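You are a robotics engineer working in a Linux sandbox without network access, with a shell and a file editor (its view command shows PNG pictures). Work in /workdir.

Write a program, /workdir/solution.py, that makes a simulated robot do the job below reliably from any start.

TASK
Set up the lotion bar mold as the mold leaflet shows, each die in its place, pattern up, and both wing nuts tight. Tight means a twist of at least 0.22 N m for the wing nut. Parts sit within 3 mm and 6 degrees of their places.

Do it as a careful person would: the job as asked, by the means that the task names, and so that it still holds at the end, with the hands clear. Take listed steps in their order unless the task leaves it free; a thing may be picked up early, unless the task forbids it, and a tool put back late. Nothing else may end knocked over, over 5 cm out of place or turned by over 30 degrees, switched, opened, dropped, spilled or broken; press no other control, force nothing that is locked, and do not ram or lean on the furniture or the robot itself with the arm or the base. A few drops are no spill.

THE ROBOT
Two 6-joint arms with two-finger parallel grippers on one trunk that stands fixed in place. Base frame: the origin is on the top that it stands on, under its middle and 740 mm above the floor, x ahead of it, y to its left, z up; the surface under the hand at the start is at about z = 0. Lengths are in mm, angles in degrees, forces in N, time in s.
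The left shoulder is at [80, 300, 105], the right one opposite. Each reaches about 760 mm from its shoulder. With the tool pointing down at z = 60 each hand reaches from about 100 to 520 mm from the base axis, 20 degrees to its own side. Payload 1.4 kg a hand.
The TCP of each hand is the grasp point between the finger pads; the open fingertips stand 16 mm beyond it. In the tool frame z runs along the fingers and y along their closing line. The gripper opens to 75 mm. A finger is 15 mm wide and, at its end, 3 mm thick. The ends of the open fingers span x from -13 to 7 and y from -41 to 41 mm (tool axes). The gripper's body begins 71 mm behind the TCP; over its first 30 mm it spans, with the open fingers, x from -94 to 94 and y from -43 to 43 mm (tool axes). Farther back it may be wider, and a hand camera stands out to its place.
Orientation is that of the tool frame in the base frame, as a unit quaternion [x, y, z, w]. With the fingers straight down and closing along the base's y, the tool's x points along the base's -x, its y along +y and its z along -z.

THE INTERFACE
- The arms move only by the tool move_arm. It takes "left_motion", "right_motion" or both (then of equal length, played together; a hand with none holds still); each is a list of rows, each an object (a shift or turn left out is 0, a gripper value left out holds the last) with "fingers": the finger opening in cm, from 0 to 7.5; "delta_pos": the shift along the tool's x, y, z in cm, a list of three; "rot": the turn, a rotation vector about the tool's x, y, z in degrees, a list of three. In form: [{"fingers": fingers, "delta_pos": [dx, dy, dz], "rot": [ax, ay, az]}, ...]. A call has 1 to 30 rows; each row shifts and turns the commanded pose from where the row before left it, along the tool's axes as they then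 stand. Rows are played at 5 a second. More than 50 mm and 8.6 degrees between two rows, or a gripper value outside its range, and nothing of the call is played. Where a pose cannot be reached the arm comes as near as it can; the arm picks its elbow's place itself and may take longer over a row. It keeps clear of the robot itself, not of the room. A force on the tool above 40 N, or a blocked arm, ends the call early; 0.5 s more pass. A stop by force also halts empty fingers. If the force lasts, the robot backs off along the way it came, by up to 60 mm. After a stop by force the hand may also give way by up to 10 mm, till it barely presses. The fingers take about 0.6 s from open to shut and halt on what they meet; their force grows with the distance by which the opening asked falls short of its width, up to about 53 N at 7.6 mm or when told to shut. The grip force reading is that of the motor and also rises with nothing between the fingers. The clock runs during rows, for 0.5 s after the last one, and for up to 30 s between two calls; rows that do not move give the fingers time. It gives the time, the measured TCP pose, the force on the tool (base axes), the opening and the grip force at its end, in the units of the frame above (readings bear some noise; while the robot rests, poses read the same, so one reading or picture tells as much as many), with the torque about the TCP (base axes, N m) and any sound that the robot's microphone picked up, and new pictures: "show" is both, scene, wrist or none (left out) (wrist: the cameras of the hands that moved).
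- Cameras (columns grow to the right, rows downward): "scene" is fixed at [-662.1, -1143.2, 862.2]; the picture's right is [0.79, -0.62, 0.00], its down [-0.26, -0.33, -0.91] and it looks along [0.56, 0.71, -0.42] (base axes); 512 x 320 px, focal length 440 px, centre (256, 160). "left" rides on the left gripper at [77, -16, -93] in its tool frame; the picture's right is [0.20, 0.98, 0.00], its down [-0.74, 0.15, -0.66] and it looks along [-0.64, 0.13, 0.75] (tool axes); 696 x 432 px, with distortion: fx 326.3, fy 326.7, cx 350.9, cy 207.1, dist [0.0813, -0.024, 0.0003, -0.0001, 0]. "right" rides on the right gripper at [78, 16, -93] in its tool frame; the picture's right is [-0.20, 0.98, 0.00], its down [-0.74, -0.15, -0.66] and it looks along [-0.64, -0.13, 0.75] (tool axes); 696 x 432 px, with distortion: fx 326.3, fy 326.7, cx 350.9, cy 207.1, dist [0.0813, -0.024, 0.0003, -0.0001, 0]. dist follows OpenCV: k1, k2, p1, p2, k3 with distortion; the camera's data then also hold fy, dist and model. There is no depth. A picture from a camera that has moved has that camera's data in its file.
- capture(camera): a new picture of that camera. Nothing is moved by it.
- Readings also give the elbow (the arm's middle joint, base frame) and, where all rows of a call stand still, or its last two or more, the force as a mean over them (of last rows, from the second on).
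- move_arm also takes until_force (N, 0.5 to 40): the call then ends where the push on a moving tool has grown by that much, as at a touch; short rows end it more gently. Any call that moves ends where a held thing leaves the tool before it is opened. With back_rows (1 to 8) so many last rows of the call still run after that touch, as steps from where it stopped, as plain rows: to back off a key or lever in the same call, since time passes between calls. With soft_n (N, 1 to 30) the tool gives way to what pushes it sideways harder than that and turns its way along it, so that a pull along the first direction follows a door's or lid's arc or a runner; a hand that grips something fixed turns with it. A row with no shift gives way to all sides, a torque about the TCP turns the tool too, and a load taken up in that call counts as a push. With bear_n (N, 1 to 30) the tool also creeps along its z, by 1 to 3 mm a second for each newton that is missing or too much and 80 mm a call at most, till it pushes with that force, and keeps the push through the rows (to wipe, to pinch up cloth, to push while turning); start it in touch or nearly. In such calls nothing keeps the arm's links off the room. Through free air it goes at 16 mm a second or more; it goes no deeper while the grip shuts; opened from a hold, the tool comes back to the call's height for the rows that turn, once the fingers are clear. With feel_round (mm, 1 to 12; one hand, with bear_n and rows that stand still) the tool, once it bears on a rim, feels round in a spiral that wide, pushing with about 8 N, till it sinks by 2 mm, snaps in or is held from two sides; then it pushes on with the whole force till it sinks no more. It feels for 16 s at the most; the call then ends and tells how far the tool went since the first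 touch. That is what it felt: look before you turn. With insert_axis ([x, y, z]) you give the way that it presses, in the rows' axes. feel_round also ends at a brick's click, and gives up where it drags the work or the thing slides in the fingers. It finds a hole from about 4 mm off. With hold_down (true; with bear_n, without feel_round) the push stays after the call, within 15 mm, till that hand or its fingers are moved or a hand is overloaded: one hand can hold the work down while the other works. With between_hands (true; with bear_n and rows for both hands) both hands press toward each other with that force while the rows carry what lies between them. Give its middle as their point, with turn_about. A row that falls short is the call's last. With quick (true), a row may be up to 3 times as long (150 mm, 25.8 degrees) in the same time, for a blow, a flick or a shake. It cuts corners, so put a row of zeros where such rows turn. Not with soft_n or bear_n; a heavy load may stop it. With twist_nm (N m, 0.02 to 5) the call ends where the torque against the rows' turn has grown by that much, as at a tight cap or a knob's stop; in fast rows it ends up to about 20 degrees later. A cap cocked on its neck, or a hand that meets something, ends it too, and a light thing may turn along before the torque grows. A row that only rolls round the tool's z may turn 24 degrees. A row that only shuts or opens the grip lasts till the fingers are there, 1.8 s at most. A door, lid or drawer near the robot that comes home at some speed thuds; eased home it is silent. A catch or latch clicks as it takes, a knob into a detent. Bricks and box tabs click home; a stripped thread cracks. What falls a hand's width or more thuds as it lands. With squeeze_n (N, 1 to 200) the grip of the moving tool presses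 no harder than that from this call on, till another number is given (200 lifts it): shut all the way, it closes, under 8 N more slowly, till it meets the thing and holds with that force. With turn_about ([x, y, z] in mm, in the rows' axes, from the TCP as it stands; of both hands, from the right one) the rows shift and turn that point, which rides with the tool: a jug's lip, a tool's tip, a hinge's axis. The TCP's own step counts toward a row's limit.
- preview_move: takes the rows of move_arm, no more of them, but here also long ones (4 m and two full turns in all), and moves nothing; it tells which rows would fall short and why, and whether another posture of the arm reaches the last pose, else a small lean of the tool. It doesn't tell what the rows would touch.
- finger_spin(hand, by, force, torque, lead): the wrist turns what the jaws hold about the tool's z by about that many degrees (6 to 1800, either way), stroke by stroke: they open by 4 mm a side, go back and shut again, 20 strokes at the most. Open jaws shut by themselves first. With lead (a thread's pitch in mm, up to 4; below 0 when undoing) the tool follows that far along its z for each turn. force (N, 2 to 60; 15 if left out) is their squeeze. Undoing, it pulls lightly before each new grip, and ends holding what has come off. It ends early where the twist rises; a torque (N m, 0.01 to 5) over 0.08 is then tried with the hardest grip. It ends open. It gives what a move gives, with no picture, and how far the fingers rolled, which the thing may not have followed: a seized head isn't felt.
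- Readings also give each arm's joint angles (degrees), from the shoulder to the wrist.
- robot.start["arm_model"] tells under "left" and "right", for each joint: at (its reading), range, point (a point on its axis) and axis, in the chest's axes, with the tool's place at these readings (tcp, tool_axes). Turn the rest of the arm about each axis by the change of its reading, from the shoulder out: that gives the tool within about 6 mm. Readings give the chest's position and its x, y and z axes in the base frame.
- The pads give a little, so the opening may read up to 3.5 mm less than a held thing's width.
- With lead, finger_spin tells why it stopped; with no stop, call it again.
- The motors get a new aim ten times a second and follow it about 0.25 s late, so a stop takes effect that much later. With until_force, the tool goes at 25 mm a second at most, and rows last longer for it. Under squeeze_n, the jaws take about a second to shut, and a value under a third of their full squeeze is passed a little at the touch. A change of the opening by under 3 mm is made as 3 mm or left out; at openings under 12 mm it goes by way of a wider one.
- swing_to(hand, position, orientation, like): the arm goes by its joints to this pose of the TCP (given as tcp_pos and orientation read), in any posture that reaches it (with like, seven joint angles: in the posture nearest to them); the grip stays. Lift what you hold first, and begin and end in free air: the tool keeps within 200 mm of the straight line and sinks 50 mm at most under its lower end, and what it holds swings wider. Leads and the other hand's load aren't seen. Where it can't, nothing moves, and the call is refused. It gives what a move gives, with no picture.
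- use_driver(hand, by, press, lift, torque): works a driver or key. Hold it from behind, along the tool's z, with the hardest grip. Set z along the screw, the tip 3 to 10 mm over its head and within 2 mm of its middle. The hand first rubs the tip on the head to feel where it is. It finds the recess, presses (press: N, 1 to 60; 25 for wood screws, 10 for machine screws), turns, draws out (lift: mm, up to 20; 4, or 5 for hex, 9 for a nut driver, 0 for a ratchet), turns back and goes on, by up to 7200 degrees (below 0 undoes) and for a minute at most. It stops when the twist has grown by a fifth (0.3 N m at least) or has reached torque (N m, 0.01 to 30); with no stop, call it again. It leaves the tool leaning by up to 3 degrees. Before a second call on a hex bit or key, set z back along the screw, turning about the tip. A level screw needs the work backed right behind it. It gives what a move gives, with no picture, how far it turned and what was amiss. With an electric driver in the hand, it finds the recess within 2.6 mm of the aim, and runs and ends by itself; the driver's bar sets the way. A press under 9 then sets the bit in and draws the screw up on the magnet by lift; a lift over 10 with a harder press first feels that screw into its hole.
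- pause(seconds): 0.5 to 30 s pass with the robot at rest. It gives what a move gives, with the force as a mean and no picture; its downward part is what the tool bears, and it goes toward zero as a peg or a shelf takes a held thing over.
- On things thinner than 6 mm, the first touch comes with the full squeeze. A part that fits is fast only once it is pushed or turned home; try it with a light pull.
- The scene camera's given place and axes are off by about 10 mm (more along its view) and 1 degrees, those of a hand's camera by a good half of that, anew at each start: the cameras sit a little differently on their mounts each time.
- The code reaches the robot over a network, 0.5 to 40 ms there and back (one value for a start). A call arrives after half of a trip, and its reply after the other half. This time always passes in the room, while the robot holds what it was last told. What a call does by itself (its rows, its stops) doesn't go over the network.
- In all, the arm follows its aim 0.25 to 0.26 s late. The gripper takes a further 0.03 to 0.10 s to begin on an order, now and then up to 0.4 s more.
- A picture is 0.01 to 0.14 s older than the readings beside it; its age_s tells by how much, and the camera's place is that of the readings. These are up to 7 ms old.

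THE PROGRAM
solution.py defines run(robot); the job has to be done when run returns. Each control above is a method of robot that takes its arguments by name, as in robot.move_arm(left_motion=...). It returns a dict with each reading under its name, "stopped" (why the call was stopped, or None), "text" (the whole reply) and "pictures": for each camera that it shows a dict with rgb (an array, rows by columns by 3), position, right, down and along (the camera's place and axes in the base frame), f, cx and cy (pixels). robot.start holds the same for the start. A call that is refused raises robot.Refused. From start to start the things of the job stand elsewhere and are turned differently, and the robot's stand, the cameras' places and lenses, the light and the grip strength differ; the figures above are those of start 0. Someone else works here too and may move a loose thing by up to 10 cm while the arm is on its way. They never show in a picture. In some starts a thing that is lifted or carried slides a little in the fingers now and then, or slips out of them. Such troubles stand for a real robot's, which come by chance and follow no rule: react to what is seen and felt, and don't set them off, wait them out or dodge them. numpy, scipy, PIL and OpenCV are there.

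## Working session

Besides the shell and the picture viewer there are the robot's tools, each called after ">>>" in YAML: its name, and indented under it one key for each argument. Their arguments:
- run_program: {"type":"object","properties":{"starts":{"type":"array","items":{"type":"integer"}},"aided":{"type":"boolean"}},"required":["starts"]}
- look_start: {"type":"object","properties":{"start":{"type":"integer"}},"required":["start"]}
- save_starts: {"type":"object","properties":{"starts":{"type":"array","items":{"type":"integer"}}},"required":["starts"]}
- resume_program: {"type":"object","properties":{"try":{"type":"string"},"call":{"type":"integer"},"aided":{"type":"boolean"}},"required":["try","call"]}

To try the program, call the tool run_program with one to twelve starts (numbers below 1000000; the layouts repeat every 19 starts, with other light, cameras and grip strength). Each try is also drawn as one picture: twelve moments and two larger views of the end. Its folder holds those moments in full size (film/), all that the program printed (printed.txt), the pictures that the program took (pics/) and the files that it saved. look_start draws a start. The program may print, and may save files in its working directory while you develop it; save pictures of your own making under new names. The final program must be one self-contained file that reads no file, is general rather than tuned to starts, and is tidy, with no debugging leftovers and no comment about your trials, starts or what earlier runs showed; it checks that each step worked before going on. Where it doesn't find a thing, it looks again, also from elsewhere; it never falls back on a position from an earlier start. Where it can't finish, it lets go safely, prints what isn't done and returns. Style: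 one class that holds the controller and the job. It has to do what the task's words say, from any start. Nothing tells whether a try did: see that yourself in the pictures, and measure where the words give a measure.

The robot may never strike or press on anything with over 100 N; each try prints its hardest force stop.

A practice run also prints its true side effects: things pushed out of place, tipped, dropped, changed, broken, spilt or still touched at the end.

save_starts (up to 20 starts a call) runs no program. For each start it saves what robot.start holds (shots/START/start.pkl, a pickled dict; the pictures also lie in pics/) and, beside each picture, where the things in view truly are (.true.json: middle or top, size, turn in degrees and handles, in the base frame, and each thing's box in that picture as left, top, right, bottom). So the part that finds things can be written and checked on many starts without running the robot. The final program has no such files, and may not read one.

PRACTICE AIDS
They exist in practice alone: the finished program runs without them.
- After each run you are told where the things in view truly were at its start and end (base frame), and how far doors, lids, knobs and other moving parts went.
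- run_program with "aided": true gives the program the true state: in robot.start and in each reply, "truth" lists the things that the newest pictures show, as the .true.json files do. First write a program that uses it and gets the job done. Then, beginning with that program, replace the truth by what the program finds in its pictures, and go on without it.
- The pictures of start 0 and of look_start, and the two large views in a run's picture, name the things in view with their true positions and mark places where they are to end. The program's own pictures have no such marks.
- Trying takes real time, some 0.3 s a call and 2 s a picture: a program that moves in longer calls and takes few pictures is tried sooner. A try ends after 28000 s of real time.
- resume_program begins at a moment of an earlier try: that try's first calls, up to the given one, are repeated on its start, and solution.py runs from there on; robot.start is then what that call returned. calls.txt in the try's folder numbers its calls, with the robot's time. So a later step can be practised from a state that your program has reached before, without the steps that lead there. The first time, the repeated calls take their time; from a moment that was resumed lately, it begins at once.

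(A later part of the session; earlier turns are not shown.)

```bash
cd /workdir && wc -l src/*.py dev/*.py && cat src/a_geo.py src/b_cam.py
```

```text
   156 src/a_geo.py
   130 src/b_cam.py
   282 src/c_fit.py
   287 src/d_ctl.py
   340 src/e_job.py
   113 src/f_nut.py
    54 src/g_run.py
     4 src/z_end.py
   106 dev/ba.py
    53 dev/d1.py
    20 dev/dv.py
    20 dev/e1.py
    54 dev/e2.py
    36 dev/e3.py
    40 dev/e4.py
    13 dev/f1.py
    21 dev/fr.py
    14 dev/grid.py
    69 dev/hook.py
    24 dev/kin.py
    10 dev/l1.py
    16 dev/l2.py
     5 dev/l3.py
    22 dev/lay.py
    50 dev/lib0.py
    15 dev/m1.py
    32 dev/mk.py
    16 dev/n1.py
    20 dev/n2.py
    28 dev/n3.py
     4 dev/n4.py
     4 dev/n5.py
    12 dev/p1.py
    32 dev/p2.py
    16 dev/p3.py
    16 dev/p4.py
    29 dev/p5.py
    25 dev/p6.py
    24 dev/p7.py
    34 dev/rp.py
    13 dev/t1.py
    67 dev/t10.py
    71 dev/t11.py
    11 dev/t2.py
    12 dev/t3.py
    39 dev/t4.py
     9 dev/t5.py
    16 dev/t6.py
    42 dev/t7.py
    39 dev/t8.py
    14 dev/t9.py
    26 dev/vz.py
     3 dev/x1.py
    26 dev/x2.py
  2634 total
"""Sets up the lotion bar mold: dies, walls, dividers, clamp frame and wing nuts.

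The right hand brings the small parts within reach of the left hand, which assembles.
Everything is found with the hand cameras, by fitting box models to the pictures.
Poses are 4 x 4 matrices; lengths are in mm and angles in degrees.
"""
from collections import namedtuple
from contextlib import suppress
from itertools import product
from types import SimpleNamespace

import cv2
import numpy as np
from numpy.linalg import inv, norm
from scipy.optimize import least_squares
from scipy.spatial.transform import Rotation

LEFT, RIGHT = 'left', 'right'
OTHER = {LEFT: RIGHT, RIGHT: LEFT}


# ---------------------------------------------------------------- poses

def pose(x=0.0, y=0.0, z=0.0, yaw=0.0):
    c, s = np.cos(np.radians(yaw)), np.sin(np.radians(yaw))
    return np.array([[c, -s, 0, x], [s, c, 0, y], [0, 0, 1, z], [0, 0, 0, 1]])


def exp_pose(step):
    """The pose of a shift and a rotation vector."""
    T = np.eye(4)
    T[:3, :3] = cv2.Rodrigues(np.radians(np.array(step[3:], float)))[0]
    T[:3, 3] = step[:3]
    return T


def log_pose(T):
    return np.r_[T[:3, 3], Rotation.from_matrix(T[:3, :3]).as_rotvec(degrees=True)]


def tilt(x=0.0, y=0.0):
    return exp_pose([0, 0, 0, x, y, 0])


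def apply(T, points):
    return np.asarray(points, float) @ T[:3, :3].T + T[:3, 3]


def yaw_of(T):
    return np.degrees(np.arctan2(T[1, 0], T[0, 0]))


def wrap(angle, period=360):
    return (angle + period / 2) % period - period / 2


def level(T, z=None):
    """The pose with its tilt taken out, and at height z if that is given."""
    return pose(T[0, 3], T[1, 3], T[2, 3] if z is None else z, yaw_of(T))


def apart(A, B):
    return norm(A[:2, 3] - B[:2, 3])


DOWN = np.diag([-1.0, 1.0, -1.0, 1.0])  # the tool with its fingers down, facing +x


# ---------------------------------------------------------------- the arms

ARM_BASE = {LEFT: np.array([60.0, 300.0, 105.0]), RIGHT: np.array([60.0, -300.0, 105.0])}
MIRROR = {LEFT: -1, RIGHT: 1}
SHOULDER, UPPER_ARM, FOREARM, WRIST_LINK, ELBOW_BEND = 20.0, 264.0, 252.2, 74.2, np.radians(13.76)
WRIST_TO_TCP = np.array([44.4, 0.0, 166.0])
JOINT_MIN = np.array([-148.0, -88, 2, -88, 2, -118])
JOINT_MAX = np.array([173.0, 118, 175, 88, 178, 118])


def forward_kinematics(hand, joints):
    pan, lift, elbow, bend, swing, roll = np.radians(joints)
    side = MIRROR[hand]
    out = np.array([np.cos(pan), side * np.sin(pan), 0])
    across = np.array([-out[1], out[0], 0])

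    def ray(angle):
        return np.sin(angle) * out + [0, 0, np.cos(angle)]

    total = lift + elbow + bend
    wrist = (ARM_BASE[hand] + SHOULDER * out + UPPER_ARM * ray(lift)
             + FOREARM * ray(lift + elbow - ELBOW_BEND) + WRIST_LINK * ray(total))
    z = np.sin(swing) * ray(total) + side * np.cos(swing) * across
    ahead = ray(total - np.pi / 2)
    x = -np.cos(roll) * ahead - side * np.sin(roll) * np.cross(z, ahead)
    T = np.eye(4)
    T[:3, :3] = np.c_[x, np.cross(z, x), z]
    T[:3, 3] = wrist + T[:3, :3] @ WRIST_TO_TCP
    return T


def inverse_kinematics(hand, T):
    """Joint angles for a tool pose; beyond reach the elbow comes out straight."""
    side = MIRROR[hand]
    wrist = apply(T, -WRIST_TO_TCP) - ARM_BASE[hand]
    pan = np.arctan2(wrist[1], wrist[0])
    out = np.array([np.cos(pan), np.sin(pan), 0])
    x, z = T[:3, 0], T[:3, 2]
    total = np.arctan2(z @ out, z[2]) % (2 * np.pi)
    swing = np.arccos(np.clip(side * (z[1] * out[0] - z[0] * out[1]), -1, 1))
    r = norm(wrist[:2]) - SHOULDER - WRIST_LINK * np.sin(total)
    h = wrist[2] - WRIST_LINK * np.cos(total)
    fold = np.arccos(np.clip((r * r + h * h - UPPER_ARM ** 2 - FOREARM ** 2) / (2 * UPPER_ARM * FOREARM), -1, 1))
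    lift = np.arctan2(r, h) - np.arctan2(FOREARM * np.sin(fold), UPPER_ARM + FOREARM * np.cos(fold))
    elbow = fold + ELBOW_BEND
    ahead = -np.cos(total) * out + [0, 0, np.sin(total)]
    roll = np.arctan2(np.cross(x, ahead) @ z, -ahead @ x)
    return np.degrees([side * pan, lift, elbow, total - lift - elbow, swing, side * roll])


def joint_margin(joints):
    """Degrees left to the nearest joint limit or to a stretched elbow."""
    return min((joints - JOINT_MIN).min(), (JOINT_MAX - joints).min(), joints[2] - 25)


# How large an arm's errors may be: joint zeros, sag of two joints, height and tilt of its foot, camera mount.
ERROR_SPREAD = np.array([1.5, 1.5, 1.5, 2.5, 2, 2.5, 0.7, 0.7, 5, 0.5, 0.5, 0.4, 0.2, 0.5, 0.25, 0.25, 0.25])


def true_pose(hand, read, errors):
    """Where the tool is when its pose is read as `read`."""
    joints = inverse_kinematics(hand, read)
    upper = UPPER_ARM * np.sin(np.radians(joints[1])) - 60
    fore = FOREARM * np.sin(np.radians(joints[1] + joints[2]) - ELBOW_BEND) - 220
    sag = [0, errors[6] * (upper + 0.6 * fore) / 300, errors[7] * fore / 500, 0, 0, 0]
    foot = pose(*ARM_BASE[hand][:2]) @ exp_pose([0, 0, *errors[8:11], 0]) @ pose(*-ARM_BASE[hand][:2])
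    return foot @ forward_kinematics(hand, joints + errors[:6] + sag) @ inv(forward_kinematics(hand, joints)) @ read


def motor_pose(hand, T, errors):
    """The pose to ask for so that the tool truly comes to T."""
    read = T
    for _ in range(3):
        read = T @ inv(true_pose(hand, read, errors)) @ read
    return read


def polar_pose(hand, azimuth, radius, z, pitch=0.0, roll=0.0):
    """A tool pose told from the foot of the arm; pitch tips the fingers outward."""
    return (pose(*ARM_BASE[hand][:2], 0, azimuth) @ pose(radius, 0, z) @ tilt(y=-pitch)
            @ pose(yaw=roll) @ DOWN)


def bearing(hand, T):
    """Azimuth and radius of a pose, told from the foot of the arm."""
    x, y = T[:2, 3] - ARM_BASE[hand][:2]
    return np.degrees(np.arctan2(y, x)), np.hypot(x, y)


# ---------------------------------------------------------------- pictures

# The outline of a finger in the tool frame, with y counted from its inner face.
FINGER_OUTLINE = np.array([[7.4, 22.48, -48], [7.13, 7.56, -11.67], [7.04, 2.73, 16.12],
                           [5.7, 0.19, 16.57], [-6.75, -0.36, 13.73], [-29.7, 0.9, -12.5]])
FINGER_WAIST = [[7.2, 7.6, -11.7], [7.2, 0, -11.7], [-29, 0, -11.7], [-22, 5, -11.7]]
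FINGER_SOLIDS = [np.array(FINGER_WAIST + [[7.1, 0, 16.6], [7.1, 2.8, 16.2], [-7, 0, 14]]),
                 np.array(FINGER_WAIST + [[7.4, 24, -51], [7.4, 24, -65], [7.4, 0, -65], [-80, 0, -68], [-45, 1, -30]])]
GRIPPER_BODY = np.array(list(product([7], [-50, 50], [-55, -95])))


def project(view, points):
    """Pixels of points that are given in the camera's frame."""
    return points[..., :2] / np.maximum(points[..., 2:], 1) * view.focal + view.centre


def sample(image, pixels):
    flat = pixels.reshape(len(pixels), -1, 2).astype(np.float32)
    values = cv2.remap(image, flat[..., 0], flat[..., 1], cv2.INTER_LINEAR, borderMode=cv2.BORDER_CONSTANT)
    return values.reshape(pixels.shape[:-1] + image.shape[2:])


def paint(image, pixels, value=1):
    """Fills the convex hull of some pixels."""
    corners = np.round(np.clip(pixels, -1e5, 1e5) * 16).astype(np.int32)
    cv2.fillConvexPoly(image, cv2.convexHull(corners), value, shift=4)


def develop(picture):
    """A picture without its distortion, in linear light."""
    focal = np.array([picture['f'], picture['fy']])
    centre = np.array([picture['cx'], picture['cy']]) - 0.5
    K = np.array([[focal[0], 0, centre[0]], [0, focal[1], centre[1]], [0, 0, 1]])
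    rows, columns = picture['rgb'].shape[:2]
    maps = cv2.initUndistortRectifyMap(K, np.array(picture['dist'], float), None, K, (columns, rows), cv2.CV_32FC1)
    light = ((picture['rgb'] / 255) ** 2.2).astype(np.float32)
    light = np.maximum(cv2.GaussianBlur(cv2.remap(light, *maps, cv2.INTER_CUBIC), (0, 0), 0.7), 0)
    inside = (maps[0] > 3) & (maps[0] < columns - 4) & (maps[1] > 3) & (maps[1] < rows - 4)
    return SimpleNamespace(focal=focal, centre=centre, light=light, clear=inside.astype(np.float32), members={})


def mask_gripper(view, mount, gap):
    """Strikes the fingers and the gripper's body from the usable pixels."""
    covered = np.zeros(view.clear.shape, np.uint8)
    solids = [(solid + [0, gap / 2, 0]) * [1, side, 1] for solid in FINGER_SOLIDS for side in (-1, 1)]
    for solid in solids + [GRIPPER_BODY]:
        paint(covered, project(view, apply(inv(mount), solid)))
    view.clear *= 1 - cv2.dilate(covered, np.ones((7, 7)))


def find_edges(view, pixels, normals, reach, member=None, plain=None):
    """Looks along the normals for the edge that leads out of the pixels of `member`.

    Where `plain` is set any edge will do. Gives the distance to each edge and a weight, which is 0 where there is none.
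    """
    steps = np.arange(-reach - 3, reach + 3.1, 0.5)
    line = pixels[:, None] + steps[:, None] * normals[:, None]
    along = normals[:, None, ::-1] * [-1.2, 1.2]
    light = sum(sample(view.light, line + k * along) for k in (-1, 0, 1)) / 3
    slope = np.zeros(line.shape[:2])
    slope[:, 1:-1] = norm(light[:, 2:] - light[:, :-2], axis=2)
    contrast = slope / (norm(light, axis=2) + 0.01)
    peak = (slope >= np.roll(slope, 1, 1)) & (slope > np.roll(slope, -1, 1)) & (abs(steps) <= reach)
    score = peak * (contrast > 0.05) * np.minimum(contrast / 0.15, 1) * (sample(view.clear, line) > 0.99)
    if member is not None:
        share = sum(sample(member, line + k * along) for k in (-1, 0, 1)) / 3
        drop = sum(np.roll(share, k, 1) - np.roll(share, -k, 1) for k in (3, 4, 5)) / 3
        score *= np.where(plain[:, None], 0.7, drop * (drop > 0.25))
    best = (score * np.exp(-(steps / reach) ** 2)).argmax(1).clip(1, len(steps) - 2)
    rows = np.arange(len(pixels))
    before, top, after = (slope[rows, best + k] for k in (-1, 0, 1))
    fine = 0.25 * (before - after) / np.minimum(before - 2 * top + after, -1e-9)
    return steps[best] + fine.clip(-0.5, 0.5), score[rows, best]


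def image_motion(view, T, points, directions):
    """Pixels and edge normals of model points, and how a small move of the model shifts them."""
    seen = apply(T, points)
    pixels = project(view, seen)
    normals = project(view, apply(T, points + 0.1 * directions[0])) - pixels
    normals = normals[:, ::-1] * [-1, 1] / (norm(normals, axis=1, keepdims=True) + 1e-12)
    outward = project(view, apply(T, points + 0.1 * directions[1])) - pixels
    normals *= np.sign((normals * outward).sum(1, keepdims=True))
    scaled = normals * view.focal
    gradient = np.c_[scaled, -(scaled * seen[:, :2]).sum(1) / seen[:, 2]] / seen[:, 2:] @ T[:3, :3]
    return pixels, normals, np.c_[gradient, np.radians(np.cross(points, gradient))]


def fit_mount(view, nominal, gap):
    """The camera's true pose in the tool frame, from the outline of the open fingers."""
    points, tangents = [], []
    for side in (-1, 1):
        corners = (FINGER_OUTLINE + [0, gap / 2, 0]) * [1, side, 1]
        for a, b, count in zip(corners, corners[1:], (16, 12, 2, 6, 14)):
            points += [a + t * (b - a) for t in np.linspace(0, 1, count + 2)[1:-1]]
            tangents += [side * (b - a) / norm(b - a)] * count
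    points, tangents = np.array(points), np.array(tangents)
    directions = np.array([tangents, np.cross(tangents, nominal[:3, 3] - points) / 100])
    normals = image_motion(view, inv(nominal), points, directions)[1]
    shade = np.log(cv2.GaussianBlur(view.light.max(2), (0, 0), 1) + 0.002)
    shifts = np.array(list(product(range(-14, 15), range(-14, 15), range(-24, 25, 2))), float)
    pixels = project(view, apply(inv(nominal), points) + shifts[:, None])
    step = (sample(shade, pixels + 3 * normals) - sample(shade, pixels - 3 * normals)).clip(-0.8, 0.8).mean(1)
    T = exp_pose([*shifts[step.argmax()], 0, 0, 0]) @ inv(nominal)
    stiffness = np.diag(1 / np.array([5, 4, 6, 0.5, 0.5, 0.5]) ** 2)
    for reach in (6, 4, 3, 3, 2, 2, 2):
        pixels, normals, J = image_motion(view, T, points, directions)
        offset, weight = find_edges(view, pixels, normals, reach)
        weight *= sample(shade, pixels + 3 * normals) > sample(shade, pixels - 3 * normals)
        weight /= (1 + (offset / (0.2 * reach)) ** 2) * 0.4 ** 2
        T = T @ exp_pose(np.linalg.solve(J.T * weight @ J + stiffness,
                                         J.T @ (weight * offset) - stiffness @ log_pose(nominal @ T)))
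    return inv(T), np.mean((weight > 0) & (abs(offset) < 0.7))


def read_tool(reply, hand):
    """The tool's pose as the motors tell it."""
    T = np.eye(4)
    T[:3, :3] = Rotation.from_quat(reply[hand + '_orientation']).as_matrix()
    T[:3, 3] = reply[hand + '_tcp_pos']
    return T


def read_camera(picture):
    """The camera's pose as the motors tell it."""
    T = np.eye(4)
    T[:3, :3] = Rotation.from_matrix(np.c_[picture['right'], picture['down'], picture['along']]).as_matrix()
    T[:3, 3] = picture['position']
    return T
```

```bash
cd /workdir && cat src/c_fit.py
```

```text
# ---------------------------------------------------------------- the parts

def prism(polygon, low, high, axes=(0, 1, 2), taper=1.0):
    """A convex polygon (counter-clockwise) drawn out from low to high, where it is smaller by `taper`."""
    polygon = np.array(polygon, float)
    bottom, top = (np.c_[polygon * k, np.full(len(polygon), z)] for z, k in ((low, 1), (high, taper)))
    sides = np.cross(np.roll(bottom, -1, 0) - bottom, top - bottom)
    normals = np.vstack([sides, [0, 0, -1], [0, 0, 1]])
    offsets = np.r_[(sides * bottom).sum(1), -low, high]
    edges = np.concatenate([np.stack(ends, 1) for ends in
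                            ((bottom, np.roll(bottom, 1, 0)), (top, np.roll(top, 1, 0)), (bottom, top))])
    return SimpleNamespace(corners=np.vstack([bottom, top])[:, axes], normals=normals[:, axes],
                           offsets=offsets, edges=edges[..., axes])


def box(length, width, low, high, x=0.0, y=0.0):
    return prism(np.array([[-1, -1], [1, -1], [1, 1], [-1, 1]]) * [length / 2, width / 2] + [x, y], low, high)


def cylinder(radius, low, high, x=0.0, taper=1.0):
    turn = np.arange(16) * np.pi / 8
    return prism(np.c_[np.cos(turn), np.sin(turn)] * radius * 1.013 + [x, 0], low, high, taper=taper)


def part(name, colour, solids, holes=(), period=180, spacing=2.0, face=None, lowest=-1.0):
    """A model of solids less holes, which looks the same again after a turn by `period`.

    It holds points along its edges from the height `lowest` up; `rim` marks those round its top face.
    """
    points, tangents = [], []
    for a, b in np.concatenate([solid.edges for solid in [*solids, *holes]]):
        count = max(1, round(norm(b - a) / spacing))
        points += [a + (k + 0.5) / count * (b - a) for k in range(count)]
        tangents += [(b - a) / norm(b - a)] * count
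    points, tangents = np.array(points), np.array(tangents)
    points, tangents = points[points[:, 2] > lowest], tangents[points[:, 2] > lowest]
    corners = np.vstack([solid.corners for solid in solids])
    height = corners[:, 2].max()

    def material(spots):
        solid, hole = (np.any([(spots @ s.normals.T < s.offsets).all(1) for s in group], axis=0) for group in (solids, holes))
        return solid & ~hole

    aside, below = 0.15 * np.cross(tangents, [0, 0, 1]), points - [0, 0, 0.05]
    rim = (abs(points[:, 2] - (face or height)) < 0.01) & (material(below + aside) != material(below - aside))
    return SimpleNamespace(name=name, kind=name.split()[-1], colour=colour, solids=solids, holes=holes, period=period, points=points,
                           tangents=tangents, rim=rim, corners=corners, height=height,
                           radius=norm(corners[:, :2], axis=1).max())


# The plate's origin is the middle of its top face; its label lies toward -y. All other origins are underneath.
PLATE_TOP, TRAY_TOP, RAIL_TOP, STUD_X, STUD_HEIGHT = 17.0, 5.0, 15.0, 110.0, 68.0
BOSS_HEIGHT, GROOVE_DEPTH, GROOVE_Y = 4.0, 6.0, 23.5
BOSS_X, SLOT_X = (-56.4, 0.0, 56.4), (-84.6, -28.2, 28.2, 84.6)
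PLATE = part('plate', 'steel', [box(259.1, 99.4, -0.1, 0)], [box(170, 14, -0.1, 0, y=-40)], 360, 3, lowest=-0.05)
PLATE_OUTLINE = part('plate', 'steel or label', PLATE.solids, spacing=3, lowest=-0.05)
STUDS = part('studs', 'steel', [cylinder(4, 0, STUD_HEIGHT, x) for x in (-STUD_X, STUD_X)])
DIES = {colour: part(colour + ' die', colour, [box(48, 34, 0, 14)]) for colour in ('yellow', 'pink', 'green')}
WALL = part('wall', 'ivory', [box(186.3, 11, 0, 46)], [box(7.2, 4, 0, 46, x, 3.5) for x in SLOT_X], 360, lowest=4)
DIVIDER = part('divider', 'blue', [box(42.8, 5.9, 0, 40)], lowest=8)
FRAME = part('frame', 'black', [box(250, 58, 0, 8)],
             [box(50.3, 36, 0, 8, x) for x in BOSS_X] + [cylinder(4.8, 0, 8, x) for x in (-STUD_X, STUD_X)],
             spacing=3, lowest=7.9)
WING = np.array([[7, 2.5], [17, 7], [20.5, 18.5], [18, 20.6], [12, 20.3], [7.2, 12.4]])
NUT = part('wing nut', 'yellow',
           [cylinder(9.55, 0, 12.1, taper=0.82)] + [prism(wing, -1.85, 1.85, (0, 2, 1)) for wing in (WING, WING[::-1] * [-1, 1])],
           [cylinder(4.35, 0, 12.1)], face=12.1)


def top_face(model):
    """The model with only the edges round its top face, which show even when it sits between other parts."""
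    return SimpleNamespace(**{**vars(model), **{key: vars(model)[key][model.rim] for key in ('points', 'tangents', 'rim')}})


def covers(model, eye, points):
    """Which of the sight lines from the eye through the points meet the model."""
    def span(solid):
        slope = (points - eye) @ solid.normals.T + 1e-12
        reach = (solid.offsets - solid.normals @ eye) / slope
        return np.where(slope < 0, reach, -np.inf).max(1), np.where(slope > 0, reach, np.inf).min(1)

    gaps = [span(hole) for hole in model.holes]
    hit = np.zeros(len(points), bool)
    for start, end in map(span, model.solids):
        hit |= (end > start) & ~np.any([(a < start + 1e-6) & (b > end - 1e-6) for a, b in gaps], axis=0)
    return hit


def outline(model, eye, with_rim=False):
    """Points of the model's silhouette, their directions along it and out of it, and which are only rim."""
    aside = np.cross(model.tangents, model.points - eye)
    aside /= norm(aside, axis=1, keepdims=True) + 1e-9
    outward = covers(model, eye, model.points - 0.15 * aside).astype(int) - covers(model, eye, model.points + 0.15 * aside)
    keep = (outward != 0) | (model.rim & with_rim)
    aside[outward < 0] *= -1
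    return model.points[keep], np.array([model.tangents[keep], aside[keep]]), outward[keep] == 0


# ---------------------------------------------------------------- finding the parts

def ramp(values, zero, one):
    return np.clip((values - zero) / (one - zero), 0, 1)


def log_colours(view):
    """Logarithms of red over green, of blue over green and of green."""
    logs = np.log(cv2.GaussianBlur(view.light, (0, 0), 0.8) + 0.001)
    return np.dstack([logs[..., 0] - logs[..., 1], logs[..., 2] - logs[..., 1], logs[..., 1]])


def table_colour(views):
    """The commonest dull green, by which the camera's colour cast is taken out."""
    colours = np.vstack([log_colours(view)[view.clear > 0] for view in views])
    counts, reds, blues = np.histogram2d(*colours[:, :2].T, 50, [[-0.85, -0.25], [-0.45, 0.15]])
    blurred = cv2.GaussianBlur(counts, (0, 0), 2)
    blurred *= (blues[None, 1:] - reds[1:, None] > 0) * (blues[None, 1:] + reds[1:, None] < -0.3)
    red, blue = np.unravel_index(blurred.argmax(), counts.shape)
    return np.median(colours[norm(colours[:, :2] - [reds[red], blues[blue]], axis=1) < 0.1], axis=0)


def membership(view, colour):
    """For each pixel, from 0 to 1, whether it has this colour."""
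    if colour in view.members:
        return view.members[colour]
    red, blue, shade = np.moveaxis(view.colours, 2, 0)
    if colour in ('steel', 'ivory'):
        warm = ramp(red - blue, 0.05, 0.16) if colour == 'steel' else ramp(red - blue, 0.12, 0.27)
        member = warm * ramp(red, 0.2, 0.34) * ramp(red - blue, 0.9, 0.65) * ramp(shade, -1.9, -1.4)
    elif colour == 'steel or label':
        member = np.maximum(membership(view, 'steel'), cv2.dilate(ramp(blue - red, 0.12, 0.3), np.ones((3, 3))))
    elif colour == 'table':
        member = ramp(np.hypot(red, blue), 0.24, 0.16)
    elif colour == 'black':
        member = ramp(shade, -1.1, -1.9)
    elif colour == 'blue':
        member = ramp(blue - red, 0.35, 0.95)
    elif colour == 'green':
        member = ramp(blue, -0.2, -0.6) * ramp(red, 0.4, 0.2)
    elif colour == 'pink':
        member = ramp(red, 0.7, 1.05) * ramp(blue, -0.1, 0.1)
    else:
        member = ramp(red - blue, 0.8, 1.7) * ramp(blue, -0.1, -0.4) * ramp(red, 0.2, 0.4)
    return view.members.setdefault(colour, member.astype(np.float32))


def without(view, things, margin=4):
    """The view with some things, given as (model, pose), struck from its usable pixels."""
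    covered = np.zeros(view.clear.shape, np.uint8)
    for model, T in things:
        for solid in model.solids:
            corners = apply(inv(view.camera) @ T, solid.corners)
            if corners[:, 2].max() > 1:
                paint(covered, project(view, corners))
    covered = cv2.dilate(covered, np.ones((2 * margin + 1, 2 * margin + 1)))
    return SimpleNamespace(**{**vars(view), 'clear': view.clear * (1 - covered)})


def fit(view, model, guess, spread, reaches, coloured=True, start=None):
    """Moves a model from a guessed pose, trusted within `spread`, onto its edges in the view."""
    member = membership(view, model.colour)
    stiffness = np.diag(1 / np.array(spread, float) ** 2)
    T = guess if start is None else start
    for reach in reaches:
        seen = inv(view.camera) @ T
        points, directions, crease = outline(model, inv(seen)[:3, 3], reach <= 4)
        pixels, normals, J = image_motion(view, seen, points, directions)
        usable = (sample(view.clear, pixels) > 0.99) & (apply(seen, points)[:, 2] > 10) if len(points) else []
        if np.sum(usable) < 6:
            return SimpleNamespace(pose=guess, quality=0.0, seen=0.0, information=np.zeros((6, 6)))
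        J = J[usable]
        offset, strength = find_edges(view, pixels[usable], normals[usable], reach, member, crease[usable] | (not coloured))
        pull = stiffness @ log_pose(inv(guess) @ T)
        step, slack = np.zeros(6), 0.2 * norm(J[:, :3], axis=1)  # the pixels that 0.2 mm make
        for scale in (0.5, 0.25, 0.15):
            weight = strength / (1 + ((offset - J @ step) / (slack + scale * reach)) ** 2)
            information = J.T * weight @ J
            step = np.linalg.solve(information + stiffness, J.T @ (weight * offset) - pull)
        T = T @ exp_pose(step)
    miss = offset - J @ step
    return SimpleNamespace(pose=T, quality=np.mean((strength > 0) & (abs(miss) < 0.7 + slack)), seen=np.mean(usable),
                           information=information, dbg=(pixels[usable] + normals[usable] * offset[:, None] * (strength > 0)[:, None], strength, miss), dbg2=(points[usable], directions[0][usable], J))


def from_above(view, image, low, high, z, grain):
    """An image of the view laid out on the plane at height z; rows go with y and columns with x."""
    x, y = (np.arange(a, b, grain) for a, b in zip(low, high))
    plane = np.dstack([*np.meshgrid(x, y), np.full((len(y), len(x)), z)])
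    return sample(image, project(view, apply(inv(view.camera), plane)))


def stencil(model, T, eye, z, grain, half):
    """The model's silhouette as it falls on the plane at height z, about the model's own place."""
    image = np.zeros((2 * half + 1, 2 * half + 1), np.float32)
    for solids, value in ((model.solids, 1), (model.holes if model.height < 10 else (), 0)):
        for solid in solids:
            rays = apply(T, solid.corners if value else solid.corners * [1, 1, 0.5]) - eye
            spots = eye[:2] + rays[:, :2] * (z - eye[2]) / rays[:, 2:]
            paint(image, (spots - T[:2, 3]) / grain + half, value)
    return image


def detect(view, model, z, low, high, most=1):
    """Rough poses (score, pose) of a model that stands at height z between the corners low and high."""
    model = PLATE_OUTLINE if model is PLATE else model
    grain = 1.0 if model.radius < 40 else 2.5
    half = int((model.radius + 0.8 * model.height + 10) / grain)
    plane, eye = z + model.height / 2, view.camera[:3, 3]
    low, high = np.array(low) - half * grain, np.array(high) + half * grain
    evidence = from_above(view, (2 * membership(view, model.colour) - 1) * view.clear, low, high, plane, grain)
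    size = int(model.radius / grain) | 1
    found, untried = [], np.ones(evidence[half:-half, half:-half].shape, np.uint8)
    for _ in range(most):
        near, around = (cv2.blur(np.maximum(evidence, 0), (k * size, k * size))[half:-half, half:-half] for k in (1, 3))
        density = (near - around) * untried
        if density.max() < 0.04:
            break
        spot = np.array(np.unravel_index(density.argmax(), density.shape))
        cv2.circle(untried, spot[::-1].tolist(), size, 0, -1)
        step = np.clip(500 / model.radius, 4, 15)
        yaws, window = np.arange(0, 180, step), int(model.radius / grain)
        for _ in range(2):
            a = np.maximum(spot - window, 0)
            area = evidence[a[0]:spot[0] + window + 2 * half + 1, a[1]:spot[1] + window + 2 * half + 1]
            place, results = low + (spot[::-1] + half) * grain, []
            for yaw in yaws:
                inside = stencil(model, pose(*place, z, yaw), eye, plane, grain, half)
                ring = cv2.dilate(inside, np.ones((7, 7))) - inside
                pattern = inside / inside.sum() - ring / ring.sum()
                _, score, _, at = cv2.minMaxLoc(cv2.matchTemplate(area, pattern, cv2.TM_CCORR))
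                results.append((score / 2, yaw, a + at[::-1], inside))
            score, yaw, spot, inside = max(results, key=lambda result: result[0])
            yaws, window = yaw + np.linspace(-step, step, 7), 8
        found.append((score, pose(*(low + (spot[::-1] + half) * grain), z, yaw)))
        taken = evidence[spot[0]:spot[0] + 2 * half + 1, spot[1]:spot[1] + 2 * half + 1]
        taken[(cv2.dilate(inside, np.ones((7, 7))) > 0) & (taken > 0)] = 0
    return found


def settle_fit(view, model, guess, spread):
    """Fits a model from a rough guess; of a plate or wall it also tells which way round it is."""
    near = np.clip(14 * view.focal[0] / norm(guess[:3, 3] - view.camera[:3, 3]), 8, 24)
    rough = fit(view, PLATE_OUTLINE if model is PLATE else model, guess, spread, [near, near * 0.7, near * 0.4, 4])
    ways = [pose()] if model.period == 180 else [pose(), pose(yaw=180)]
    fits = [fit(view, model, guess @ way, spread, [4, 3, 2], start=rough.pose @ way) for way in ways]
    return max(fits, key=lambda result: slot_contrast(view, result.pose) if model is WALL else result.quality)


def slot_contrast(view, T):
    """How much darker a wall's top is at its slots than beside them."""
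    spots = np.array([[[x + dx, 3, WALL.height] for dx in (0, -6.5 * np.sign(x))] for x in SLOT_X])
    pixels = project(view, apply(inv(view.camera) @ T, spots))
    shade = sample(view.colours[..., 2], pixels)
    return ((shade[:, 1] - shade[:, 0]).clip(-0.5, 0.5) * (sample(view.clear, pixels).min(1) > 0.99)).sum()



def read_die_order(view):
    """The dies' colours from left to right in the leaflet's drawing from above, or None if that is not in view."""
    def blobs(colour):
        mask = (membership(view, colour) * view.clear > 0.4).astype(np.uint8)
        stats, centres = cv2.connectedComponentsWithStats(cv2.morphologyEx(mask, cv2.MORPH_CLOSE, np.ones((3, 3))))[2:]
        rays = np.c_[(centres - view.centre) / view.focal, np.ones(len(centres))] @ view.camera[:3, :3].T
        beyond = (rays[:, 0] > 0) & (view.camera[2, 3] + rays[:, 2] / rays[:, 0] * (WORKSPACE[1][0] - view.camera[0, 3]) > 30)
        return [SimpleNamespace(colour=colour, pixel=centre, size=area ** 0.5, leftward=ray[1] / ray[0])
                for centre, area, ray, far in zip(centres[1:], stats[1:, 4], rays[1:], beyond[1:]) if far and area > 15]

    orders = set()
    for trio in product(*map(blobs, DIES)):
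        left, middle, right = sorted(trio, key=lambda blob: -blob.leftward)
        pitch = (right.pixel - left.pixel) / 2
        if (norm(left.pixel + pitch - middle.pixel) > 0.2 * norm(pitch)
                or not all(0.58 < blob.size / norm(pitch) < 1 for blob in trio)):
            continue
        # The black clamp frame is drawn along both sides of the row.
        across = np.outer(np.linspace(-0.55, 0.55, 23), pitch[::-1] * [-1, 1])
        shade = sample(view.colours[..., 2], np.array([blob.pixel + across for blob in trio]))
        paper = np.percentile(sample(view.colours[..., 2], middle.pixel + 4 * across), 90)
        say('   trio', left.colour, middle.colour, right.colour, norm(pitch), [blob.size / norm(pitch) for blob in trio], paper - shade[:, :8].min(1), paper - shade[:, -8:].min(1))
        if max(shade[:, :8].min(1).max(), shade[:, -8:].min(1).max()) < paper - 2.1:
            orders.add((left.colour, middle.colour, right.colour))
    return orders.pop() if len(orders) == 1 else None
```

```bash
cd /workdir && cat src/d_ctl.py
```

```text
# ---------------------------------------------------------------- the job

OPEN = 75.0
LOOSE = [30, 30, 20, 4, 4, 8]  # how far a part may be from its guess before the arm is calibrated
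LYING = [20, 20, 3, 0.7, 0.7, 8]  # and after, when it rests on something level
# Where the hands look about from: azimuth, radius, height and pitch.
LOOKOUTS = {LEFT: [(-30, 240, 170, 7), (-65, 190, 170, 7), (-30, 150, 170, 9), (35, 150, 170, 9), (35, 250, 170, 7)],
            RIGHT: [(5, 240, 170, 7), (10, 150, 170, 9), (50, 160, 170, 9), (40, 270, 170, 7)]}
PARKING = {LEFT: (10, 230, 150, 4), RIGHT: (0, 230, 150, 4)}
TABLE, GRAIN = ((0, -300), (600, 560)), 4
POLE = 160.0  # from a stud to the point about which the plate turns when that stud is dragged
# For each kind of part: the TCP's height on it, the tool's turn, its shift toward the camera,
# the width between the fingers and how far they open to take it.
Grip = namedtuple('Grip', 'height turn shift width opening')
GRIPS = {'die': Grip(19, 0, 0, 34, 56), 'wall': Grip(46, 0, 48, 11, 36), 'divider': Grip(43, 0, 4.5, 6, 28),
         'frame': Grip(17, 90, 0, 62.5, OPEN), 'nut': Grip(18, 0, 0, 17, 40)}
TAPS = [(0, 0)] * 2 + [(r * np.cos(2.4 * k), r * np.sin(2.4 * k)) for k, r in enumerate(np.linspace(0.6, 2, 16))]
FRAME_TOP, THREAD_TOP, THREAD_PITCH = 48.0, 55.5, 1.25  # above its thread a stud is plain
HUB_GRIP, CLEAR_OF_WINGS, WING_PLAY = pose(z=19.5) @ DOWN, 52.0, 20
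# Twists as the wrist reads them, friction included. Beyond the full one the plate would turn on the table.
FIRM_TWIST, FULL_TWIST = 0.5, 0.85
WORKSPACE = (70, -420), (490, 680)


class MoldJob:
    """Drives the arms and builds the mold. RuntimeError stands for a step that cannot be done."""

    def __init__(self, robot):
        self.robot = robot
        self.reply = robot.start
        hands = LEFT, RIGHT
        self.aim = {hand: read_tool(self.reply, hand) for hand in hands}  # as the motors count it
        self.nominal = {hand: inv(self.aim[hand]) @ read_camera(self.reply['pictures'][hand]) for hand in hands}
        self.errors = {hand: np.zeros(len(ERROR_SPREAD)) for hand in hands}
        self.sightings = {hand: [] for hand in hands}
        self.surveys = {hand: [] for hand in hands}
        self.held = {hand: None for hand in hands}  # (model, its pose in the tool frame)
        self.mount, self.cast = {}, {}
        self.lookouts = {hand: list(LOOKOUTS[hand]) for hand in hands}
        self.plate = self.room = None
        self.placed = []  # (model, its pose in the plate's frame)

    # ------------------------------------------------------------ moving

    def tool(self, hand):
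        return true_pose(hand, read_tool(self.reply, hand), self.errors[hand])

    def aimed(self, hand):
        return true_pose(hand, self.aim[hand], self.errors[hand])

    def gap(self, hand):
        return self.reply[hand + '_finger_gap']

    def joints_for(self, hand, T):
        return inverse_kinematics(hand, motor_pose(hand, T, self.errors[hand]))

    def reaches(self, hand, T, margin=2):
        return joint_margin(self.joints_for(hand, T)) > margin

    def leaned(self, hand, T):
        """The pose, with the fingers tipped outward as far as it takes to reach it."""
        pivot = pose(*T[:3, 3], bearing(hand, T)[0])
        for pitch in range(0, 45, 2):
            tipped = pivot @ tilt(y=-pitch) @ inv(pivot) @ T
            if joint_margin(self.joints_for(hand, tipped) * [1, 1, 1, 1, 1, 0]) > 2:
                return tipped
        raise RuntimeError(f'the {hand} hand cannot reach {T[:3, 3].round()}')

    def play(self, hand, motor_poses, fingers=None, **options):
        """Runs through the poses, one a row. Tells whether all of them were played."""
        for first in range(0, len(motor_poses), 30):
            path = [self.aim[hand]] + motor_poses[first:first + 30]
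            steps = [log_pose(inv(a) @ b).round(5) for a, b in zip(path, path[1:])]
            grip = {} if fingers is None else {'fingers': float(np.clip(fingers, 0, OPEN)) / 10}
            rows = [{'delta_pos': (step[:3] / 10).tolist(), 'rot': step[3:].tolist(), **grip} for step in steps]
            self.reply = self.robot.move_arm(**{hand + '_motion': rows}, **options)
            halted = self.reply['stopped'] or any(key.startswith(hand + ' hand') for key in self.reply)
            self.aim[hand] = read_tool(self.reply, hand) if halted else path[-1]
            if halted: say('HALT', self.robot.n, hand, self.reply['stopped'], [(k, v) for k, v in self.reply.items() if k.startswith(hand + ' hand')])
            model = self.held[hand] and self.held[hand][0]
            if model and self.gap(hand) < GRIPS[model.kind].width / 2:
                self.held[hand] = None
                raise RuntimeError(f'the {model.name} has slipped out of the {hand} hand')
            if halted:
                return False
        return True

    def straight(self, hand, *targets, step=20.0, **options):
        """Goes in straight lines through the targets, by `step` mm a row."""
        path = [self.aim[hand]]
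        for target in targets:
            start, end = path[-1], motor_pose(hand, target, self.errors[hand])
            change = log_pose(inv(start) @ end)
            count = int(max(norm(change[:3]) / step, norm(change[3:]) / min(step, 7))) + 1
            path += [start @ exp_pose(change * k / count) for k in range(1, count + 1)]
        return self.play(hand, path[1:], **options)

    def swing(self, hand, target, **options):
        """Goes to the target by the joints, which keeps the wrist's roll within its range."""
        start, end = inverse_kinematics(hand, self.aim[hand]), self.joints_for(hand, target)
        change = abs(end - start)
        count = int(max((change[0] + change[5] + change[4] + abs((end - start)[1:4].sum())) / 7.5,
                        (change[0] + change[1] + change[2]) / 5)) + 1
        return self.play(hand, [forward_kinematics(hand, start + (end - start) * k / count)
                                for k in range(1, count + 1)], **options)

    def travel(self, hand, target, fingers=None):
        """Goes up, across and down to the target, above the studs and whatever else stands about."""
        hanging = 17.0
        if self.held[hand]:
            model, grip = self.held[hand]
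            hanging = max(hanging, apply(grip, model.corners)[:, 2].max())
        height = hanging + PLATE_TOP + STUD_HEIGHT + 15

        def above(T):
            return self.leaned(hand, pose(z=max(0, height - T[2, 3])) @ T)

        for _ in range(3):
            here = self.aimed(hand)
            done = here[2, 3] > height - 3 or self.straight(hand, above(here), step=25)
            done = done and self.swing(hand, above(target), fingers=fingers)
            if done and (target[2, 3] >= height or self.straight(hand, target, step=25)):
                return
        raise RuntimeError(f'the {hand} hand is blocked on its way')

    def settle(self, hand, target, within=0.4):
        """Aims off by what the joints lag, till the readings agree with a nearby target."""
        for _ in range(4):
            miss = log_pose(inv(self.tool(hand)) @ target)
            if norm(miss[:3]) < within and norm(miss[3:]) < within:
                break
            self.straight(hand, self.aimed(hand) @ exp_pose(miss), step=10)

    def relax(self, hand):
        """Aims at where the tool is, so that it presses on nothing."""
        self.straight(hand, self.tool(hand), step=10)

    def park(self, hand):
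        target = self.leaned(hand, polar_pose(hand, *PARKING[hand]))
        if apart(self.aimed(hand), target) > 5:
            self.travel(hand, target)

    def set_fingers(self, hand, opening, **options):
        self.play(hand, [self.aim[hand]] * 2, opening, **options)

    # ------------------------------------------------------------ looking

    def look(self, hand):
        picture = self.robot.capture(camera=hand)['pictures'][hand]
        view = develop(picture)
        view.read = read_camera(picture) @ inv(self.nominal[hand])
        mask_gripper(view, self.mount[hand], self.gap(hand))
        if hand in self.cast:
            self.ready(hand, view)
        return view

    def ready(self, hand, view):
        """Gives a view its camera's pose and its colours, by the calibration as it stands."""
        view.camera = self.camera(hand, view.read, self.errors[hand])
        if not hasattr(view, 'colours'):
            view.colours = (log_colours(view) - self.cast[hand]).astype(np.float32)
        return view

    def camera(self, hand, read, errors):
        return true_pose(hand, read, errors) @ exp_pose(errors[11:]) @ self.mount[hand]

    def find_mount(self, hand):
        for lookout in LOOKOUTS[hand]:
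            self.travel(hand, self.leaned(hand, polar_pose(hand, *lookout)), OPEN)
            view = develop(self.robot.capture(camera=hand)['pictures'][hand])
            self.mount[hand], quality = fit_mount(view, self.nominal[hand], self.gap(hand))
            if quality > 0.7:
                return
        raise RuntimeError(f'the {hand} camera does not show the fingers')

    def survey(self, hand, turn=0):
        """Looks over this hand's side of the table, from lookouts that are turned by `turn`."""
        views = []
        for azimuth, *rest in LOOKOUTS[hand]:
            self.travel(hand, self.leaned(hand, polar_pose(hand, azimuth + turn, *rest)), OPEN)
            views.append(self.look(hand))
        self.cast.setdefault(hand, table_colour(views))
        self.surveys[hand] = [self.ready(hand, view) for view in views]

    def candidates(self, view, model, z, region=WORKSPACE, spread=LYING):
        """Good fits of a model that rests at about height z in the view."""
        fits = [settle_fit(view, model, guess, spread)
                for score, guess in detect(view, model, z, *region, most=7) if score > 0.25]
        return [found for found in fits if found.quality > 0.68 and found.seen > 0.45]

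    def calibrate(self, hand):
        """Finds the arm's errors from all sightings of things that lay still at a known height."""
        sightings, count = self.sightings[hand], len(ERROR_SPREAD)
        keys = list(dict.fromkeys(sighting.key for sighting in sightings))
        first = [next(sighting.pose for sighting in sightings if sighting.key == key) for key in keys]
        floor = np.diag([0.4, 0.4, 0.4, 0.12, 0.12, 0.12]) ** 2
        weights = [np.linalg.cholesky(inv(inv(sighting.information + 1e-4 * np.eye(6)) + floor)).T for sighting in sightings]

        def misses(x):
            places = {key: T @ pose(dx, dy, 0, turn) for key, T, (dx, dy, turn) in zip(keys, first, x[count:].reshape(-1, 3))}
            off = np.array([weight @ log_pose(inv(self.camera(hand, sighting.read, x[:count]) @ sighting.seen) @ places[sighting.key])
                            for weight, sighting in zip(weights, sightings)])
            return np.r_[(off / (1 + (off ** 2).sum(1, keepdims=True) / 25) ** 0.25).ravel(), x[:count] / ERROR_SPREAD]

        start = np.r_[self.errors[hand], np.zeros(3 * len(keys))]
        self.errors[hand] = least_squares(misses, start, max_nfev=20).x[:count]
        for view in self.surveys[hand]:
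            self.ready(hand, view)

    def study(self, hand, models, z, stations):
        """Looks at things that lie together from several sides, and calibrates the arm on them."""
        for attempt in range(3):
            if attempt:
                self.survey(hand, 15 * (-1) ** attempt)
            found = [(fitted.quality * fitted.seen, fitted.pose) for view in self.surveys[hand]
                     for model in models for fitted in self.candidates(view, model, z, spread=LOOSE)]
            if not found:
                continue
            places = np.array([T[:2, 3] for _, T in found])
            azimuth, radius = bearing(hand, pose(*np.median(places, axis=0)))
            batch, good = len(self.sightings[hand]), 0
            for turn, shift, *rest in stations:
                self.travel(hand, self.leaned(hand, polar_pose(hand, azimuth + turn, max(radius + shift, 150), *rest)))
                view = self.look(hand)
                self.surveys[hand].append(view)
                before = len(self.sightings[hand])
                for model in models:
                    for fitted in self.candidates(view, model, z, spread=LOOSE)[:1]:
                        self.note(hand, (batch, model.name), view, model, fitted, z)
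                if len(self.sightings[hand]) > before:
                    good += 1
                    self.calibrate(hand)
            if good >= len(stations) - 2 and good >= 2:
                return
        raise RuntimeError(f'the {hand} hand does not find the {models[0].name}')

    def note(self, hand, name, view, model, fitted, z):
        """Keeps a sighting; a thing that has been moved since counts as another thing."""
        key, T, information = (name, len(self.sightings[hand])), fitted.pose, fitted.information
        for earlier in self.sightings[hand]:
            turn = wrap(yaw_of(T) - yaw_of(earlier.pose))
            if earlier.key[0] == name and apart(T, earlier.pose) < 25 and abs(wrap(turn, model.period)) < 8:
                key = earlier.key
                if abs(turn) > 90:
                    flip = np.diag([-1, -1, 1, -1, -1, 1])
                    T, information = T @ pose(yaw=180), flip @ information @ flip
                break
        self.sightings[hand].append(SimpleNamespace(key=key, read=view.read, seen=inv(view.camera) @ T,
                                                    information=information, pose=level(T, z)))

    def get_bearings(self):
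        for hand in RIGHT, LEFT:
            self.find_mount(hand)
            self.survey(hand)
        self.study(RIGHT, list(DIES.values()), TRAY_TOP,
                   [(0, -20, 120, 0, 0), (15, 20, 80, 0, 70), (-15, 20, 80, 0, -70), (0, 10, 70, 0, 0), (0, -60, 120, 20, 0)])
        self.park(RIGHT)
        with suppress(RuntimeError):  # the plate alone will do
            self.study(LEFT, [FRAME], RAIL_TOP, [(0, -60, 130, 6, 0), (0, -20, 90, 0, 30), (0, -10, 90, 0, -30)])
        self.study(LEFT, [PLATE], PLATE_TOP,
                   [(0, 0, 135, 0, 0), (0, -20, 125, 0, 80), (0, -20, 125, 0, -80), (0, -70, 170, 18, 0), (-15, 20, 120, 0, 30), (15, -40, 120, 0, -30)])
        last = self.sightings[LEFT][-1]
        self.plate = level(self.camera(LEFT, last.read, self.errors[LEFT]) @ last.seen, PLATE_TOP)
        self.map_table()

    def read_leaflet(self):
        """The dies' colours in their order along the plate."""
        for pitch, azimuth in product((35, 25, 45), (-5, 12, -22)):
            self.travel(LEFT, polar_pose(LEFT, azimuth, 320, 175, pitch), OPEN)
            colours = read_die_order(self.look(LEFT))
            if colours:
                return colours
        raise RuntimeError('the leaflet cannot be read')

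    def map_table(self):
        """Maps how far each spot is from all that is not bare table, leaving out the plate."""
        bare = seen = 0.01
        for view in self.surveys[LEFT] + self.surveys[RIGHT]:
            bare += from_above(view, membership(view, 'table') * view.clear, *TABLE, 0, GRAIN)
            seen += from_above(view, view.clear, *TABLE, 0, GRAIN)
        free = cv2.medianBlur(((bare > 0.35 * seen) & (seen > 0.5)).astype(np.uint8), 5)
        paint(free, (apply(self.plate, PLATE.corners * [1.15, 1.5, 1])[:, :2] - TABLE[0]) / GRAIN)
        self.room = cv2.distanceTransform(np.pad(free, 1), cv2.DIST_L2, 5)[1:-1, 1:-1] * GRAIN

    def room_at(self, points):
        return sample(self.room, (np.reshape(points, (-1, 3))[:, :2] - TABLE[0]) / GRAIN)
```

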